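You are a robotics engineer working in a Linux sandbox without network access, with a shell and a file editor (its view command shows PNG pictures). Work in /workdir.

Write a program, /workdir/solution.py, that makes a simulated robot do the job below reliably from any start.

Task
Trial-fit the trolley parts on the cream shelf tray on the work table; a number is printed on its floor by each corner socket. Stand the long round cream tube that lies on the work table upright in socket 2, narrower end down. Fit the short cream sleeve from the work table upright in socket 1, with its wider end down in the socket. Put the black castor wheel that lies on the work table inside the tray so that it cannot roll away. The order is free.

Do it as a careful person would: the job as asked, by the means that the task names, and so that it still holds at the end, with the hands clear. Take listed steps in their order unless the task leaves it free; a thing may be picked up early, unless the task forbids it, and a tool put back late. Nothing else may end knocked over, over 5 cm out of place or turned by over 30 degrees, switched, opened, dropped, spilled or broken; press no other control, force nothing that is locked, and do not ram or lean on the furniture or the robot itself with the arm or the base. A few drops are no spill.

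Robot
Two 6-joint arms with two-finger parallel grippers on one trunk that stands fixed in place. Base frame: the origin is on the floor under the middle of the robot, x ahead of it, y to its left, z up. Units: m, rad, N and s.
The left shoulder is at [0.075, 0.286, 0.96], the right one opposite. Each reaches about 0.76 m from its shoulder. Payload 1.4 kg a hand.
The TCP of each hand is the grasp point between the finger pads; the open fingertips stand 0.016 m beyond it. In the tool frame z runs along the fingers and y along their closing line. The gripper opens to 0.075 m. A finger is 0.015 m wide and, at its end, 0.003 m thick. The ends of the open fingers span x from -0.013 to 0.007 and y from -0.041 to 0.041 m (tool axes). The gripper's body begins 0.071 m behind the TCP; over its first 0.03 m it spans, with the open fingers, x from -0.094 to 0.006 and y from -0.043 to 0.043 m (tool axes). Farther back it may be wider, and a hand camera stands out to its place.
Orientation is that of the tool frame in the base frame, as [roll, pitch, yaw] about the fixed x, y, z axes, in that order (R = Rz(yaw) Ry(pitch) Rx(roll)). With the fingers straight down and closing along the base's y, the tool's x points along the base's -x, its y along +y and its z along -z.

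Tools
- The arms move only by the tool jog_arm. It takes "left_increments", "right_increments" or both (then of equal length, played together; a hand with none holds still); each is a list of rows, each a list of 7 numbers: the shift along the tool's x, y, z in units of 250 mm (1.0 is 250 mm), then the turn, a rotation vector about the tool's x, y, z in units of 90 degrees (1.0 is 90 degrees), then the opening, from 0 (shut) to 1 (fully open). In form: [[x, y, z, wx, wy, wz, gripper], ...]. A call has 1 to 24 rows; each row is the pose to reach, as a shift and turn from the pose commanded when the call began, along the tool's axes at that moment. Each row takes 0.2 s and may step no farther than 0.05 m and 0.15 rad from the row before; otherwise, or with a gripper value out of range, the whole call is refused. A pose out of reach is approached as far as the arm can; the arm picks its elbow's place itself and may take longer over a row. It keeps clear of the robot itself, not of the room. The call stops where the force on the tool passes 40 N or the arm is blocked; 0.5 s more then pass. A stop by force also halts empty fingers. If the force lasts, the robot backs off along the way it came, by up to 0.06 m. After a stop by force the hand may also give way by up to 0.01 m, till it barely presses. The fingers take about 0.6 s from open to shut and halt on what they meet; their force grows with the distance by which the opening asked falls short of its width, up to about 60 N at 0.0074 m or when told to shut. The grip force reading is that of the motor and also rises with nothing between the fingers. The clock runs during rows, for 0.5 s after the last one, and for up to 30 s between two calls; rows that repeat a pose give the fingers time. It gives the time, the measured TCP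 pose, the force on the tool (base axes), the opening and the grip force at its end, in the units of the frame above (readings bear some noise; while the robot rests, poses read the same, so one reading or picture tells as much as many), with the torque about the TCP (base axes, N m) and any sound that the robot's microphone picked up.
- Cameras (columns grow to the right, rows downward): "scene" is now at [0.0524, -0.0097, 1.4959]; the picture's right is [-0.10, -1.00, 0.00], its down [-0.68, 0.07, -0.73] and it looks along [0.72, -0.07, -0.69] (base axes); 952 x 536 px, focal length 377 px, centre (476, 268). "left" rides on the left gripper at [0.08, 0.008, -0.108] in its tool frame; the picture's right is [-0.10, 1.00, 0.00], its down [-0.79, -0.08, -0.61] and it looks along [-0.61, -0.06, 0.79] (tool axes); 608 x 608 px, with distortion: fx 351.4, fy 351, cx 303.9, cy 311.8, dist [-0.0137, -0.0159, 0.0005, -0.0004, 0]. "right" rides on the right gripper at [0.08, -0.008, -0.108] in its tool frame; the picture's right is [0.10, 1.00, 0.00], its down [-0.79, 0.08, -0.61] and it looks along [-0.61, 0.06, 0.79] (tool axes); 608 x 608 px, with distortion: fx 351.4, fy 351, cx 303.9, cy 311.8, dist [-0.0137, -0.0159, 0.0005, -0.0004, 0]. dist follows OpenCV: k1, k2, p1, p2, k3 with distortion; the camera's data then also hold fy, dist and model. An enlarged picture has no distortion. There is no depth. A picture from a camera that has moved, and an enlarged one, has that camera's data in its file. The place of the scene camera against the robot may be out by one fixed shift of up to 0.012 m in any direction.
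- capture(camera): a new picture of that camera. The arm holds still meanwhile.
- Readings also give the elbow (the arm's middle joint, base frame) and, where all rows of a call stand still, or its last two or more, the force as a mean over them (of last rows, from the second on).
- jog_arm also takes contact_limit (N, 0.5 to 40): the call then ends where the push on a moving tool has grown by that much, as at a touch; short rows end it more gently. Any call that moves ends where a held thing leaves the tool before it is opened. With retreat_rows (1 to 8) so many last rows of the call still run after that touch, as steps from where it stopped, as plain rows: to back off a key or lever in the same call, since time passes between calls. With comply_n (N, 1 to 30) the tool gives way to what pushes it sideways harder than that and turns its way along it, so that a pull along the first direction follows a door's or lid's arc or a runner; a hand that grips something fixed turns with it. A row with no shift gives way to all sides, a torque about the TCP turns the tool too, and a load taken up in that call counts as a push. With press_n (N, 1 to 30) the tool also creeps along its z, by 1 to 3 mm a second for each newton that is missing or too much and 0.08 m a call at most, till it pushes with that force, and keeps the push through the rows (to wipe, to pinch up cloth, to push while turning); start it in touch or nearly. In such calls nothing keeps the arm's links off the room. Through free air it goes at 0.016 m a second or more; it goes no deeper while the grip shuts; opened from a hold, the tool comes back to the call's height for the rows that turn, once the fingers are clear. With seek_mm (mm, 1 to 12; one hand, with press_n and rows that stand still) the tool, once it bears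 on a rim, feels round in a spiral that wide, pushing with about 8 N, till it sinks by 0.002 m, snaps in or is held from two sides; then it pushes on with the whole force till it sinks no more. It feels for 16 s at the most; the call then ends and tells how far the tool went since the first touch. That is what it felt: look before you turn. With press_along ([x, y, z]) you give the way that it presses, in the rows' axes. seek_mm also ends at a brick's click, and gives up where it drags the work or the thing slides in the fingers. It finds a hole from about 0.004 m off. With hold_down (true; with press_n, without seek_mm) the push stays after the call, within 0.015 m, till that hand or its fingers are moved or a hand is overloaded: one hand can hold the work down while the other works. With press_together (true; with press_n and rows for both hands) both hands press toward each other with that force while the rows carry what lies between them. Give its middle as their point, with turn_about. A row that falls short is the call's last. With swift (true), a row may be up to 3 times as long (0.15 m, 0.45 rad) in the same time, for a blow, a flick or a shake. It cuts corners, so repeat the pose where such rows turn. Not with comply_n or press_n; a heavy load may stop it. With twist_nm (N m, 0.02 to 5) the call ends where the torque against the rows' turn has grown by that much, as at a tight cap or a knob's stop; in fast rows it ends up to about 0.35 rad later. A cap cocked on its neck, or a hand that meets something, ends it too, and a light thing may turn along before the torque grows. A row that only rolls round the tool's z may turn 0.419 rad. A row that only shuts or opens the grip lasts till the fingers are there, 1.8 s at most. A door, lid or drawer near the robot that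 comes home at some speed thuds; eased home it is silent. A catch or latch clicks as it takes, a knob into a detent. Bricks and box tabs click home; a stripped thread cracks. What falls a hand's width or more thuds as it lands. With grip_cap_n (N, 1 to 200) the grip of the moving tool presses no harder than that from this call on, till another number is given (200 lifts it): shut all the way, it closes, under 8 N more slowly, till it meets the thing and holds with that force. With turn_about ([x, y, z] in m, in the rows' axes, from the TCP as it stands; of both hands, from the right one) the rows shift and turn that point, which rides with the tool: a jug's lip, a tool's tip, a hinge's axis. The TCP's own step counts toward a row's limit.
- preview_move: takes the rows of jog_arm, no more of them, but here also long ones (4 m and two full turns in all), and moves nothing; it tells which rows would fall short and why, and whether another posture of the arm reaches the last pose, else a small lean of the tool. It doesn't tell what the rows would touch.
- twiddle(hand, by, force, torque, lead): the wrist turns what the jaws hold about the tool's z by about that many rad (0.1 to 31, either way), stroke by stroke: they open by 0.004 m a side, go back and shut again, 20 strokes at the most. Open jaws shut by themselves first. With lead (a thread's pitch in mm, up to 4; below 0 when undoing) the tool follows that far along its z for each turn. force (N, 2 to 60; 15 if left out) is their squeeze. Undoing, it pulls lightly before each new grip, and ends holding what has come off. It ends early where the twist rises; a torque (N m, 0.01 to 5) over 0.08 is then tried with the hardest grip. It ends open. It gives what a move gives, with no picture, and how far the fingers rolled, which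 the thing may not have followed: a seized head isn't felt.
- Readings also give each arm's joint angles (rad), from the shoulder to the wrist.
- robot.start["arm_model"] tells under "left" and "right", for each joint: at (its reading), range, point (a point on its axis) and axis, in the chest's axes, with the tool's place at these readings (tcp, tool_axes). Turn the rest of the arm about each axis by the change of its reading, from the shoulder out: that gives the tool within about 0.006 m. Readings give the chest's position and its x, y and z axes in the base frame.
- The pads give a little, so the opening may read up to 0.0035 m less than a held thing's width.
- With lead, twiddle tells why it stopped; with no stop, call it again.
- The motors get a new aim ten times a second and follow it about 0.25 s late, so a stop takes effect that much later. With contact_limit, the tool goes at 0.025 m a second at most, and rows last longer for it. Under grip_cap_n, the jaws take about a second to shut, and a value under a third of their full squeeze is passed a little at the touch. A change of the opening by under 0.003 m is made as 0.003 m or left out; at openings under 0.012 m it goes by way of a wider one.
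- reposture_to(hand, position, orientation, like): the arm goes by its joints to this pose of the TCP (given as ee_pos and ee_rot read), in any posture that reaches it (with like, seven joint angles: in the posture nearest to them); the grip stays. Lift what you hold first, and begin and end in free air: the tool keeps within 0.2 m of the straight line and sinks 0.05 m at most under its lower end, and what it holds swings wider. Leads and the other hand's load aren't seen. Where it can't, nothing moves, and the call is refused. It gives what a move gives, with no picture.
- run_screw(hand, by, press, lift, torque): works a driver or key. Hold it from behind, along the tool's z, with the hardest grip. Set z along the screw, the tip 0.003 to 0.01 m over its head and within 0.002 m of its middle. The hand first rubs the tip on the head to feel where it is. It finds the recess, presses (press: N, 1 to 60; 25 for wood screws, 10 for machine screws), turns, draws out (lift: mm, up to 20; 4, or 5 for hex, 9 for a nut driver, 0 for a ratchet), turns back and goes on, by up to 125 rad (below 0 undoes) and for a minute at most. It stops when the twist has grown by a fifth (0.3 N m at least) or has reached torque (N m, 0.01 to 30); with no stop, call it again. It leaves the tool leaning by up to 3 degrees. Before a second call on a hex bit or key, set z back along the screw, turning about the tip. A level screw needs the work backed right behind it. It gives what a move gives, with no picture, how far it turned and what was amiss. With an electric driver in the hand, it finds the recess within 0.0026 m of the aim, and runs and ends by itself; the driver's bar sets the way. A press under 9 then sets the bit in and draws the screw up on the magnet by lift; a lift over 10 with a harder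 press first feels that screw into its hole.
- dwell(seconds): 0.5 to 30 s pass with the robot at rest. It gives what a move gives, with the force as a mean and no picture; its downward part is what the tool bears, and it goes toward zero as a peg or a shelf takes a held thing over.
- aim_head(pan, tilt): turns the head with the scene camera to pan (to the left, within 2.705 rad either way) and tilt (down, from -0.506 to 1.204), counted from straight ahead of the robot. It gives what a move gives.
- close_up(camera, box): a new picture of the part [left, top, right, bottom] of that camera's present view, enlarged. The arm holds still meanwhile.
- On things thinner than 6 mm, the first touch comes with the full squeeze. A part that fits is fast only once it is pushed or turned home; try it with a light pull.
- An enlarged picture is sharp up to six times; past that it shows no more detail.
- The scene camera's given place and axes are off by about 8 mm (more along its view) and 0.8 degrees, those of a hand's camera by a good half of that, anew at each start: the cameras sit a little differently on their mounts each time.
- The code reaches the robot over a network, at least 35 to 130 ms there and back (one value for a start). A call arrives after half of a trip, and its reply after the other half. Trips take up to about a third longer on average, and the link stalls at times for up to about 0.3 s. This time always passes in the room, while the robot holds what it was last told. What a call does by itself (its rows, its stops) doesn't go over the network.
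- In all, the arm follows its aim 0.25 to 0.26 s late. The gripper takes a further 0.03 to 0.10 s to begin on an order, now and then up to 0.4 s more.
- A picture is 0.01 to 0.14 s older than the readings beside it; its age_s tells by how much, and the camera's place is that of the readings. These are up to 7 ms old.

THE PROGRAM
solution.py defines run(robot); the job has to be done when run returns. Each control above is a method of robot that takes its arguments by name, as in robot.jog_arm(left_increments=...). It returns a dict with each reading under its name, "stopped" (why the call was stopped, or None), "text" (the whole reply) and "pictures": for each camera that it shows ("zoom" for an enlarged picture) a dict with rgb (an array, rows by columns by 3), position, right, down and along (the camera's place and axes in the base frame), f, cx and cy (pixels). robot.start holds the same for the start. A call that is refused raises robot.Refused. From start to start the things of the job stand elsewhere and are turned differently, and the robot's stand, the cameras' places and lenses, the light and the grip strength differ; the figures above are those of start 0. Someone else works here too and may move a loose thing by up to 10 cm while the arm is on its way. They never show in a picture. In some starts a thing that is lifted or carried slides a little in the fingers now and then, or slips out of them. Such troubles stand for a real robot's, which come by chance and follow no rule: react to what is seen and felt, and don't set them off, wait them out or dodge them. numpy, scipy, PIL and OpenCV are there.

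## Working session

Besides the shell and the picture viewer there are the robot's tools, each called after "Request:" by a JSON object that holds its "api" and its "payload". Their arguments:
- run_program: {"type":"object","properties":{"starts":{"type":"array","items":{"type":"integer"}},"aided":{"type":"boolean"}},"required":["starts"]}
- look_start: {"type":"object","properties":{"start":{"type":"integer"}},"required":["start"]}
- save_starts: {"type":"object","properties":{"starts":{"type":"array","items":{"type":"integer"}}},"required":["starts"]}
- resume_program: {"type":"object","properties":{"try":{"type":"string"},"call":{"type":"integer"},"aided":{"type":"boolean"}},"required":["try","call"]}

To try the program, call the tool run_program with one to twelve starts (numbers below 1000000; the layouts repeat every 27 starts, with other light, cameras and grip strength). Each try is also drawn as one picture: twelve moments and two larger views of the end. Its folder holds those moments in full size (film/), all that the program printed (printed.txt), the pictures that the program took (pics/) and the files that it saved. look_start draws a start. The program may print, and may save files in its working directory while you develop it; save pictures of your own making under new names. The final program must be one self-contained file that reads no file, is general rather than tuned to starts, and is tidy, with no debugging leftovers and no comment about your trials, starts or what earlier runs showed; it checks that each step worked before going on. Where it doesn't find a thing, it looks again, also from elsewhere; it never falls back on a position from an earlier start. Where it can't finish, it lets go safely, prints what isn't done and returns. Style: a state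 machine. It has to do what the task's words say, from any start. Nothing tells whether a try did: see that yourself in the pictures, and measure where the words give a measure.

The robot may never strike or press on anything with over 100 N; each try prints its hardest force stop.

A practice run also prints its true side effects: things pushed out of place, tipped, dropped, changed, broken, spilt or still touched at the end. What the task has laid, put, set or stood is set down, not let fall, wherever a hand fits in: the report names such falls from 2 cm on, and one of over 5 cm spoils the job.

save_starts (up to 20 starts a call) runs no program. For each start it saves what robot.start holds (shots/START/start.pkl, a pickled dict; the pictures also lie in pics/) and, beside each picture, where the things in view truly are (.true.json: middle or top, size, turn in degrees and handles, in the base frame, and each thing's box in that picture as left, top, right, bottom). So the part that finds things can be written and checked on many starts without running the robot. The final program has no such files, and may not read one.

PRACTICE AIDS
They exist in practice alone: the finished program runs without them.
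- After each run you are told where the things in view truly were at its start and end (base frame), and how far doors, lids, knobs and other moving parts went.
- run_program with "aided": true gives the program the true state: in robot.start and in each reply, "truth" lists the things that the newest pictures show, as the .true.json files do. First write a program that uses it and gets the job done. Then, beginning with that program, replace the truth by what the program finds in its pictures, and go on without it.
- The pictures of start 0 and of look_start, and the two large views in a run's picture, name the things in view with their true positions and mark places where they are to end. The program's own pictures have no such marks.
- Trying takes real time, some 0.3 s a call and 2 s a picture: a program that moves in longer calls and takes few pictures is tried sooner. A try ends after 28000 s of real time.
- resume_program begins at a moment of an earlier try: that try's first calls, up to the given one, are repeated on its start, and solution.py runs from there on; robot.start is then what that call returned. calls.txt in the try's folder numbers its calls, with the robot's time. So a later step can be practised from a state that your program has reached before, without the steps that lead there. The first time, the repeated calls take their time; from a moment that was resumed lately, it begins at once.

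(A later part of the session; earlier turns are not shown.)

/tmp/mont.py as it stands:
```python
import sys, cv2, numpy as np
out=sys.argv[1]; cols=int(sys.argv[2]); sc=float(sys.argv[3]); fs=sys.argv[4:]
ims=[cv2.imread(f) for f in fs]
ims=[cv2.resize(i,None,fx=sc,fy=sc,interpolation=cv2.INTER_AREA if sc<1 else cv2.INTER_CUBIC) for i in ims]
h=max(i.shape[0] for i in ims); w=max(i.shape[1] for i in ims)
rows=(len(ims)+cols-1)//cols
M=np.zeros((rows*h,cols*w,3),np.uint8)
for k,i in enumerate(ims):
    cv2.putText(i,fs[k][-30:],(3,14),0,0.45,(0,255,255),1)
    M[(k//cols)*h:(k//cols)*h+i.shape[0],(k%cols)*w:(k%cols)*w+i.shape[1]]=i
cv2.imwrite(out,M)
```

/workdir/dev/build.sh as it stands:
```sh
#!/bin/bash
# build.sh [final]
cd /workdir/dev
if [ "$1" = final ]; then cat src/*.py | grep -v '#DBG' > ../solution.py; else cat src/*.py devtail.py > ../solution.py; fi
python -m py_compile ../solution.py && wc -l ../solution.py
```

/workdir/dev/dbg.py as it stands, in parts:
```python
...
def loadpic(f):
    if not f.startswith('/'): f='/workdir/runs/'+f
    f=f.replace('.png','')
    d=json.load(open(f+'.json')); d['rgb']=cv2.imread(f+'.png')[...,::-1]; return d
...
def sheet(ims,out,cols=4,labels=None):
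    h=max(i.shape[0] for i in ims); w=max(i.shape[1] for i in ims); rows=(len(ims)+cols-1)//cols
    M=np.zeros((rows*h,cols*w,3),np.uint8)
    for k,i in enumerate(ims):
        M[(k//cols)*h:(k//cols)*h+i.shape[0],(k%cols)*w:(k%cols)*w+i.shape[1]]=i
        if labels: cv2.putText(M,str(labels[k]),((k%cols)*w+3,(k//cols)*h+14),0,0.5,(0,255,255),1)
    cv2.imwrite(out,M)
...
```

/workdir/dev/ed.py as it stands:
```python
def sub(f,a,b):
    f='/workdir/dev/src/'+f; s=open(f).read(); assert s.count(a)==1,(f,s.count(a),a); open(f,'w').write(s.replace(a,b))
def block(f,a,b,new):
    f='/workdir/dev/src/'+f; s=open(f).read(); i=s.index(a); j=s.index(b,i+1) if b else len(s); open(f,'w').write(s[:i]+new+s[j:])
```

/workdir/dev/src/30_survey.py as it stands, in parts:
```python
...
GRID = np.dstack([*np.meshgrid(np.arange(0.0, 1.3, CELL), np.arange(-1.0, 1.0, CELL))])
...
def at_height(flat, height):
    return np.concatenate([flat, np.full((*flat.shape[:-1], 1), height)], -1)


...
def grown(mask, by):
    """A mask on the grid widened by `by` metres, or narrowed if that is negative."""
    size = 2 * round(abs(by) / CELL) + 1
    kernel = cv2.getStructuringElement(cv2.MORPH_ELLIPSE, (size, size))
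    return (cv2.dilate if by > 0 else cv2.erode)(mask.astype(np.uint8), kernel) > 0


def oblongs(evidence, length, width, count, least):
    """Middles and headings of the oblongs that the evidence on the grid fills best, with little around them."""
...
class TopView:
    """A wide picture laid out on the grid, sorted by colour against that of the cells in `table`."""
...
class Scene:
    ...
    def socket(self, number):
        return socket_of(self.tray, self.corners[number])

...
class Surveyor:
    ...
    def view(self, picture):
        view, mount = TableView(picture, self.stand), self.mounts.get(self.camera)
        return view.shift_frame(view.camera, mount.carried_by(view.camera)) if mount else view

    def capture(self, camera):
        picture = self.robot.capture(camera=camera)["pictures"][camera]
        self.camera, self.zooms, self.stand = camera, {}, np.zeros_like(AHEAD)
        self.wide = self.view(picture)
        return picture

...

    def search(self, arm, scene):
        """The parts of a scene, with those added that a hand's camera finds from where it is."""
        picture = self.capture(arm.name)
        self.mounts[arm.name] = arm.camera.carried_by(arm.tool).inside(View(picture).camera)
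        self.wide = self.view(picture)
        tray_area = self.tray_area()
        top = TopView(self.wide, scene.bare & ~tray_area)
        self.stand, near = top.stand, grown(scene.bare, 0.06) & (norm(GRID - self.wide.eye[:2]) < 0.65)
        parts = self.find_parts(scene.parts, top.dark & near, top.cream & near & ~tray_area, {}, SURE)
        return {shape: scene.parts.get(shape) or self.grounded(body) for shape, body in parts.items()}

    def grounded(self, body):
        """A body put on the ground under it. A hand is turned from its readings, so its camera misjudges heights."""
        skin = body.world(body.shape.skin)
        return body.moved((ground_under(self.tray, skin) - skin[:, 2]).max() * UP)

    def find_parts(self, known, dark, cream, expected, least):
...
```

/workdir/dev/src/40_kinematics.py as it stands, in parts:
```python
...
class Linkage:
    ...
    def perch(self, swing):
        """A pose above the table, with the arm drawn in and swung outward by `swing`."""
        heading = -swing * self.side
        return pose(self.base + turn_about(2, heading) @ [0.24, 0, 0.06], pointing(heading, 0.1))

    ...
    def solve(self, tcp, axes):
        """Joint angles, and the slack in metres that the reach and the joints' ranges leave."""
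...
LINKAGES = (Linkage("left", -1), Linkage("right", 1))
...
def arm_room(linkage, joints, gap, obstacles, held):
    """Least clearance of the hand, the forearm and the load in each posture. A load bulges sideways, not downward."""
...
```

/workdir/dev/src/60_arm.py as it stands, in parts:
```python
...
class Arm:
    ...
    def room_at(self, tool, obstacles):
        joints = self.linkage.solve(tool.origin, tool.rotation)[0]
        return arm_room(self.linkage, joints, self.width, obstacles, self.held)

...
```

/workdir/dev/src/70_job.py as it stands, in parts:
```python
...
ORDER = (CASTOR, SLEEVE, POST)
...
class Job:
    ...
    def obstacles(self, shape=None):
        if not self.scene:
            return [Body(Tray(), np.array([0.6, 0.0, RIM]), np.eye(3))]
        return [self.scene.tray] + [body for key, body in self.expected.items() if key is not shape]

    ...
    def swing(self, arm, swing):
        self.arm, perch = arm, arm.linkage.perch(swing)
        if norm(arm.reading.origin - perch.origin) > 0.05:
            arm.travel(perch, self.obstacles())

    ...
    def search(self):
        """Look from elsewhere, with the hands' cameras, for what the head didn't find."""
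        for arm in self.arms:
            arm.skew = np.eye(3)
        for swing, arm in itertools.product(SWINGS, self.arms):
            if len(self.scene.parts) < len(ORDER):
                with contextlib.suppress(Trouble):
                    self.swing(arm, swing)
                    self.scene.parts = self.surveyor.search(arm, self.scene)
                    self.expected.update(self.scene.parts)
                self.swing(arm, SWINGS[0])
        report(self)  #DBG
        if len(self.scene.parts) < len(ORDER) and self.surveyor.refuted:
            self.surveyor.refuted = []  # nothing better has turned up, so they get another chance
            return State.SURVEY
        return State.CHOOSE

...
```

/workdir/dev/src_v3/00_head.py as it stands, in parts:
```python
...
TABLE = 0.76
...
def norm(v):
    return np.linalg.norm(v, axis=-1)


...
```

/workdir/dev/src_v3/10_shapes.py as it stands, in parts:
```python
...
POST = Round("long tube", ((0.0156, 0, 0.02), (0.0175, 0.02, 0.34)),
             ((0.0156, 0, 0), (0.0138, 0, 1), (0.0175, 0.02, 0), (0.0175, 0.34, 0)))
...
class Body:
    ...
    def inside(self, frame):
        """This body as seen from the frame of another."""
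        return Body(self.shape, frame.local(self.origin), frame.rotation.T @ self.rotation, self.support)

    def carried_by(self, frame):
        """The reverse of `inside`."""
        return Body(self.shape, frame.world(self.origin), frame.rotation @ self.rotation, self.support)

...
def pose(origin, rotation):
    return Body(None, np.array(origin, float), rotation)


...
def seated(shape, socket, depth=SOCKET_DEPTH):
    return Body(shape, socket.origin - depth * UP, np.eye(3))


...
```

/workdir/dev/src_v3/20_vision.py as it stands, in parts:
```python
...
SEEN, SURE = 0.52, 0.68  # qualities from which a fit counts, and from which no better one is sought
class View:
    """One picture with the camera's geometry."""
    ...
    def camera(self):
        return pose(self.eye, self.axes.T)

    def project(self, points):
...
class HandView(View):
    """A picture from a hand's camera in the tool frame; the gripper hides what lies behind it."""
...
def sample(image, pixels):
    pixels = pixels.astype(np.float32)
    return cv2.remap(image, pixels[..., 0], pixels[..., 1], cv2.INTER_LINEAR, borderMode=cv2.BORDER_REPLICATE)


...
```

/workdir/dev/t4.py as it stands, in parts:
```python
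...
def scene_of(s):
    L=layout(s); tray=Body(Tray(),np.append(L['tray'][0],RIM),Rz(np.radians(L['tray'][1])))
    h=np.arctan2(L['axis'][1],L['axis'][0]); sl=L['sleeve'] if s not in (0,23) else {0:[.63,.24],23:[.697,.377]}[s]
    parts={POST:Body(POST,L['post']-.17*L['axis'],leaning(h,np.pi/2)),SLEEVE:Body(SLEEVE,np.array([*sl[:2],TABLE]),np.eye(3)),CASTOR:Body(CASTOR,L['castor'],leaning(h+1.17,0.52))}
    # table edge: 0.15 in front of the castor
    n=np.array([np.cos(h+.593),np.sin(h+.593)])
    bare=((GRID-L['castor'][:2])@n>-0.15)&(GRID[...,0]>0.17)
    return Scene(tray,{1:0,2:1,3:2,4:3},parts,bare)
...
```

View /tmp/m.png

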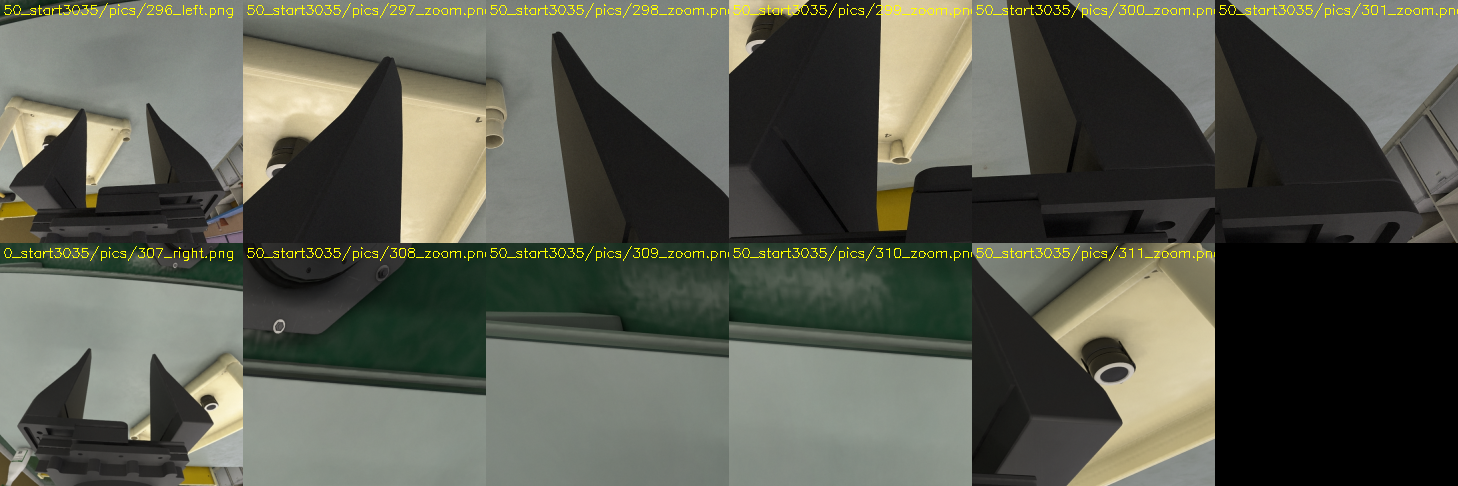

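```bash
cd /workdir/dev; python - <<'E'
from ed import *
block('30_survey.py','    def search(self, arm, scene):','    def grounded(','''    def search(self, arm, scene, expected):
        """The parts of a scene, with those added that a hand's camera finds from where it is."""
        picture = self.capture(arm.name)
        self.mounts[arm.name] = arm.camera.carried_by(arm.tool).inside(View(picture).camera)
        self.wide = self.view(picture)
        tray_area, hand = self.tray_area(), HandView(picture, arm.camera, arm.width)
        top = TopView(self.wide, scene.bare & ~tray_area)
        self.stand, near = top.stand, grown(scene.bare, 0.06) & (norm(GRID - self.wide.eye[:2]) < 0.65)
        gripper = (hand.behind_fingers | hand.behind_body).astype(np.float32)
        near &= sample(gripper, self.wide.project(at_height(GRID, TABLE + 0.02))) == 0
        parts = self.find_parts(scene.parts, top.dark & near, top.cream & near & ~tray_area, expected, SURE)
        return {shape: scene.parts.get(shape) or self.grounded(body) for shape, body in parts.items()}

''')
sub('70_job.py','''            if len(self.scene.parts) < len(ORDER):
                with contextlib.suppress(Trouble):
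                    self.swing(arm, swing)
                    self.scene.parts = self.surveyor.search(arm, self.scene)
''','''            if len(self.scene.parts) < len(ORDER) and arm.room_at(arm.linkage.perch(swing), self.obstacles()) > 0.03:
                with contextlib.suppress(Trouble):
                    self.swing(arm, swing)
                    self.scene.parts = self.surveyor.search(arm, self.scene, self.expected)
''')
E
./build.sh; cat > t41.py <<'E'
from t4 import *
for s in (11,0,13,24):
    sc=scene_of(s); ob=[sc.tray,seated(POST,sc.socket(2))]
    print(s,[round(float(arm_room(L,L.solve(L.perch(w).origin,L.perch(w).rotation)[0],.075,ob,None)),3) for L in LINKAGES for w in (1.8,.9,0)])
ims=[]
for f,gap in (('050_start3008/pics/299_left',.059),('050_start3008/pics/310_right',.063),('050_start3035/pics/296_left',.059),('050_start3035/pics/307_right',.063)):
    pic=loadpic(f); v=View(pic); L=LINKAGES['right' in f]; cam=v.camera.inside(L.perch(0))
    c0=pickle.load(open('/workdir/shots/0/start.pkl','rb')); n=L.name
    cam=View(c0['pictures'][n]).camera.inside(pose(c0[n+'_ee_pos'],Rotation.from_euler('xyz',c0[n+'_ee_rot']).as_matrix()))
    hand=HandView(pic,cam,gap); sc=scene_of(11); sc.bare&=GRID[...,0]<1.1; sc.bare&=abs(GRID[...,1])<.8
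    top=TopView(v,sc.bare); near=grown(sc.bare,.06)&(norm(GRID-v.eye[:2])<.65)
    m=sample((hand.behind_fingers|hand.behind_body).astype(np.float32),v.project(at_height(GRID,TABLE+.02)))==0
    im=np.ascontiguousarray(pic['rgb'][...,::-1]); im[hand.behind_fingers|hand.behind_body]//=2; im[hand.behind_fingers|hand.behind_body,0]+=100
    for k,(p,_) in enumerate(oblongs(top.dark&near&m,.045,.045,5,.2)):
        q=v.project(np.append(p,TABLE+.02)).astype(int); cv2.putText(im,str(k),tuple(int(x) for x in q),0,1,(0,0,255),2)
    ims.append(cv2.resize(im,None,fx=.6,fy=.6))
sheet(ims,'/tmp/m.png',4)
E
python t41.py
```

```text
2098 ../solution.py
11 [0.112, 0.112, 0.112, 0.112, 0.112, 0.112]
0 [0.112, 0.112, 0.112, 0.112, 0.112, 0.076]
13 [0.112, 0.112, 0.112, 0.112, 0.112, 0.112]
24 [0.112, 0.112, 0.112, 0.112, 0.112, 0.112]
```

View /tmp/m.png

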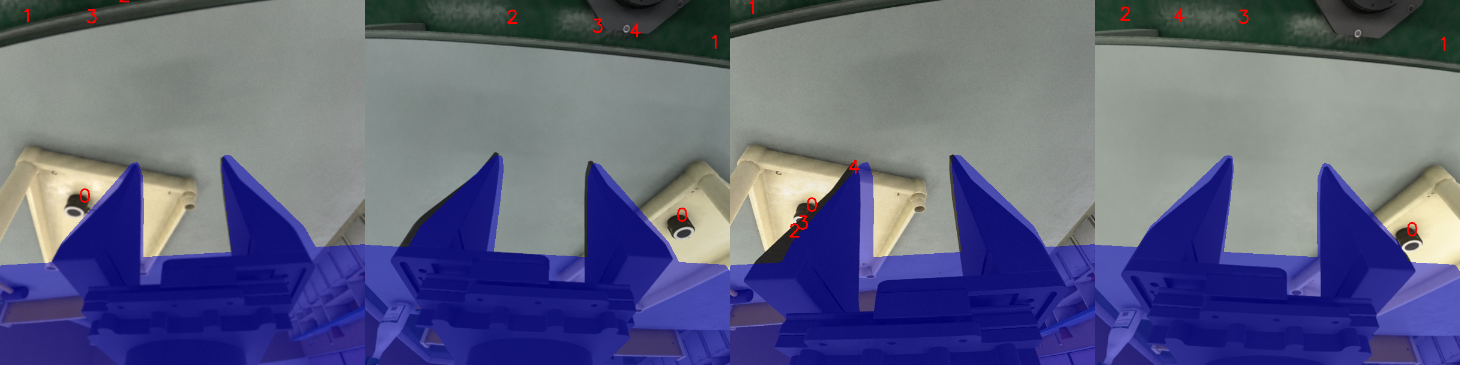

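```bash
cd /workdir; python /tmp/mont.py /tmp/m.png 4 0.6 runs/050_start3021/pics/{405_left,433_left,458_left,485_left,489_left,416_scene}.png; sed -n 371,378p runs/050_start3021/calls.txt
```

```text
371 440.6 s jog_arm
372 442.3 s jog_arm
373 443.5 s jog_arm
374 444.9 s jog_arm
375 446.5 s jog_arm
376 451.9 s jog_arm
377 457.3 s jog_arm
378 461.7 s jog_arm
```

View /tmp/m.png

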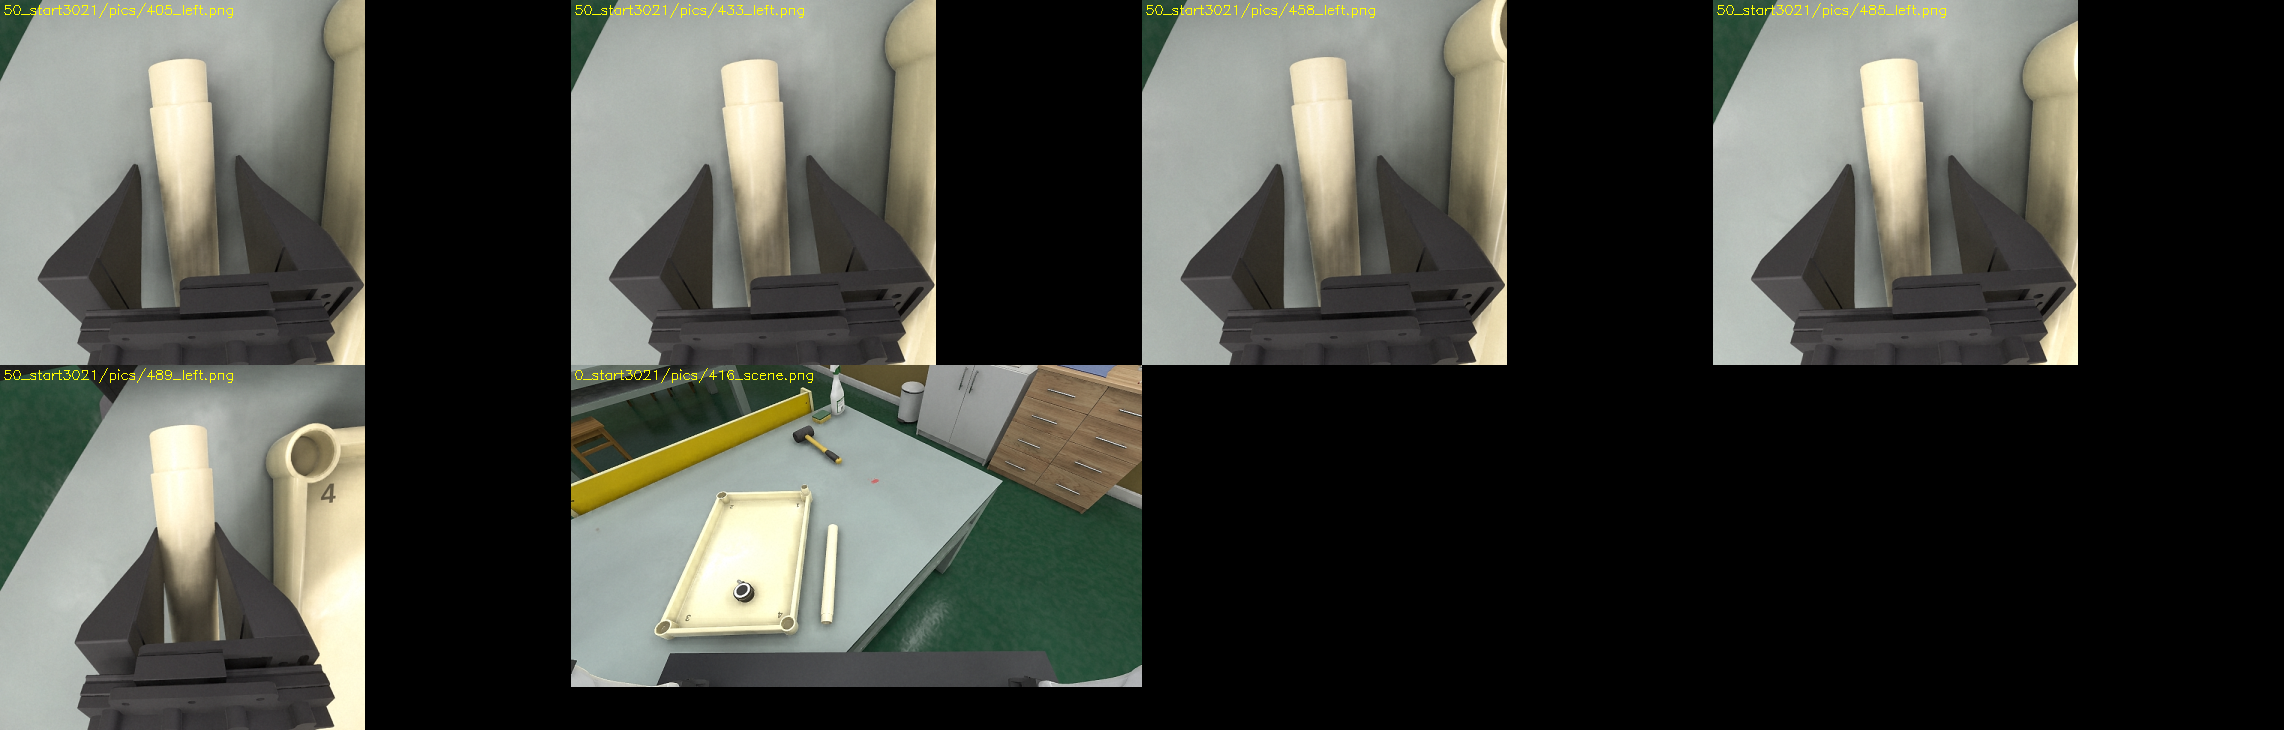

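```bash
cd /workdir; dev/build.sh final; awk 'length>120{print FILENAME": "FNR}' solution.py; grep -n 'DBG\|log(\|snap(\|truth\|open(\|pickle\|_dump' solution.py; python - <<'E'
import ast,re,collections
src=open('/workdir/solution.py').read(); t=ast.parse(src)
names=collections.Counter(re.findall(r'[A-Za-z_]\w*',src))
defs=[n.name for n in ast.walk(t) if isinstance(n,(ast.FunctionDef,ast.ClassDef))]+[n.id for n in ast.walk(t) if isinstance(n,ast.Name) and isinstance(n.ctx,ast.Store)]+[n.attr for n in ast.walk(t) if isinstance(n,ast.Attribute) and isinstance(n.ctx,ast.Store)]
print('once only:',sorted({d for d in defs if names[d]<2}))
for f in ast.walk(t):
    if isinstance(f,ast.FunctionDef):
        st={n.id for n in ast.walk(f) if isinstance(n,ast.Name) and isinstance(n.ctx,ast.Store)}|{a.arg for a in f.args.args}
        ld={n.id for n in ast.walk(f) if isinstance(n,ast.Name) and isinstance(n.ctx,ast.Load)}
        u=st-ld-{'_','self'}
        if u: print(f.name,u)
E
grep -n '#' solution.py | grep -v '# ------' | cut -c1-150; cp solution.py dev/final_v4.py; rm -rf dev/src_v4; cp -r dev/src dev/src_v4
```

```text
2009 ../solution.py
649:        logs = np.log((colours + 6) / (usual + 6))
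once only: ['carry_to_socket', 'choose', 'enter', 'finish', 'line_up', 'push_home', 'recover', 'release', 'set_down', 'slide_tray']
edges {'eye'}
edges {'eye'}
22:SNUG_DEPTH = 0.016  # a tube slides in this far; the rest takes a firm push
102:    bulge = 0.0  # how far pieces that the shape leaves out may stand out of it
103:    faint = 0.04  # the least contrast of its edges
104:    play = 0.0  # how far its edges may be from where the shape has them
162:STEM_OFFSET = 0.015  # how far the stem's axis passes beside the wheel's
163:POST_FOOT = (1, 2)  # the groups of edges at the long tube's bore and where it narrows
317:WINDOWS = (0.003, 0.002, 0.0012, 0.0008, 0.0005)  # how far edges are sought in each round of a fit
319:SEEN, SURE = 0.52, 0.68  # qualities from which a fit counts, and from which no better one is sought
576:DIGIT_STROKES = {  # in millimetres
656:        self.stand = grown(beam & (GRID[..., 0] < 0.22), CELL)  # the cells that the robot's stand hides
701:        self.mounts = {}  # where each camera truly is, seen from where it is said to be
702:        self.refuted = []  # sightings of parts that a hand's camera didn't bear out from close by
942:JOINT_PACE = np.array([17.0, 17.0, 12.0, 8.0, 8.0, 8.0])  # rows for each radian
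943:JOINT_STIFFNESS = np.array([80.0, 80.0, 80.0, 10.0, 10.0, 10.0])  # N m for each radian
947:# Balls (x, y, z, radius) in the tool frame that cover one finger, from its inner face, and the rest of the hand.
1093:APPROACH = 0.08  # the hand comes and goes along its fingers over this length
1096:NARROW_PLAY, PLAY, WIDE_PLAY = 0.014, 0.028, 0.04  # how much wider than a part the fingers open
1364:RUN_UP = np.array([0, -0.08, -0.07, 0.15, 0, 0])  # joint offsets that raise the hand by more than friction holds back
1366:BEARING = 8.0  # an upward force on the hand that is more than the joints' friction
1385:        self.held = None  # the part in the fingers, in the tool frame
1386:        self.height_error = 0.0  # how much higher than the survey the readings had it when it was picked up
1563:            top = found.world(expected.local(about))  # seen end on, it tells nothing of its direction
1636:SWINGS = (1.8, 0.9, 0.0)  # an arm rests at the first, and its camera searches from all
1637:LOW_LIFT = 0.045  # the castor is carried low, since it would roll far from a fall
1638:HOVER = 0.009  # a tube is lined up at this height over its socket
1669:        self.tray_home = None  # where the tray stood before the robot shifted it
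1670:        self.expected = {}  # where each part was last seen or put
1671:        self.placed = set()  # the parts that were set down at their goals or pushed home
1726:            self.tray_home = self.tray_home.inside(last.tray).carried_by(scene.tray)  # someone else moved it
1743:            self.surveyor.refuted = []  # nothing better has turned up, so they get another chance
1839:        arm.held = before.moved(-middle * [0, 1, 0], squared, middle)  # the fingers centre it and turn it square
1899:        except Trouble:  # the tube's foot may be hiding the socket
```

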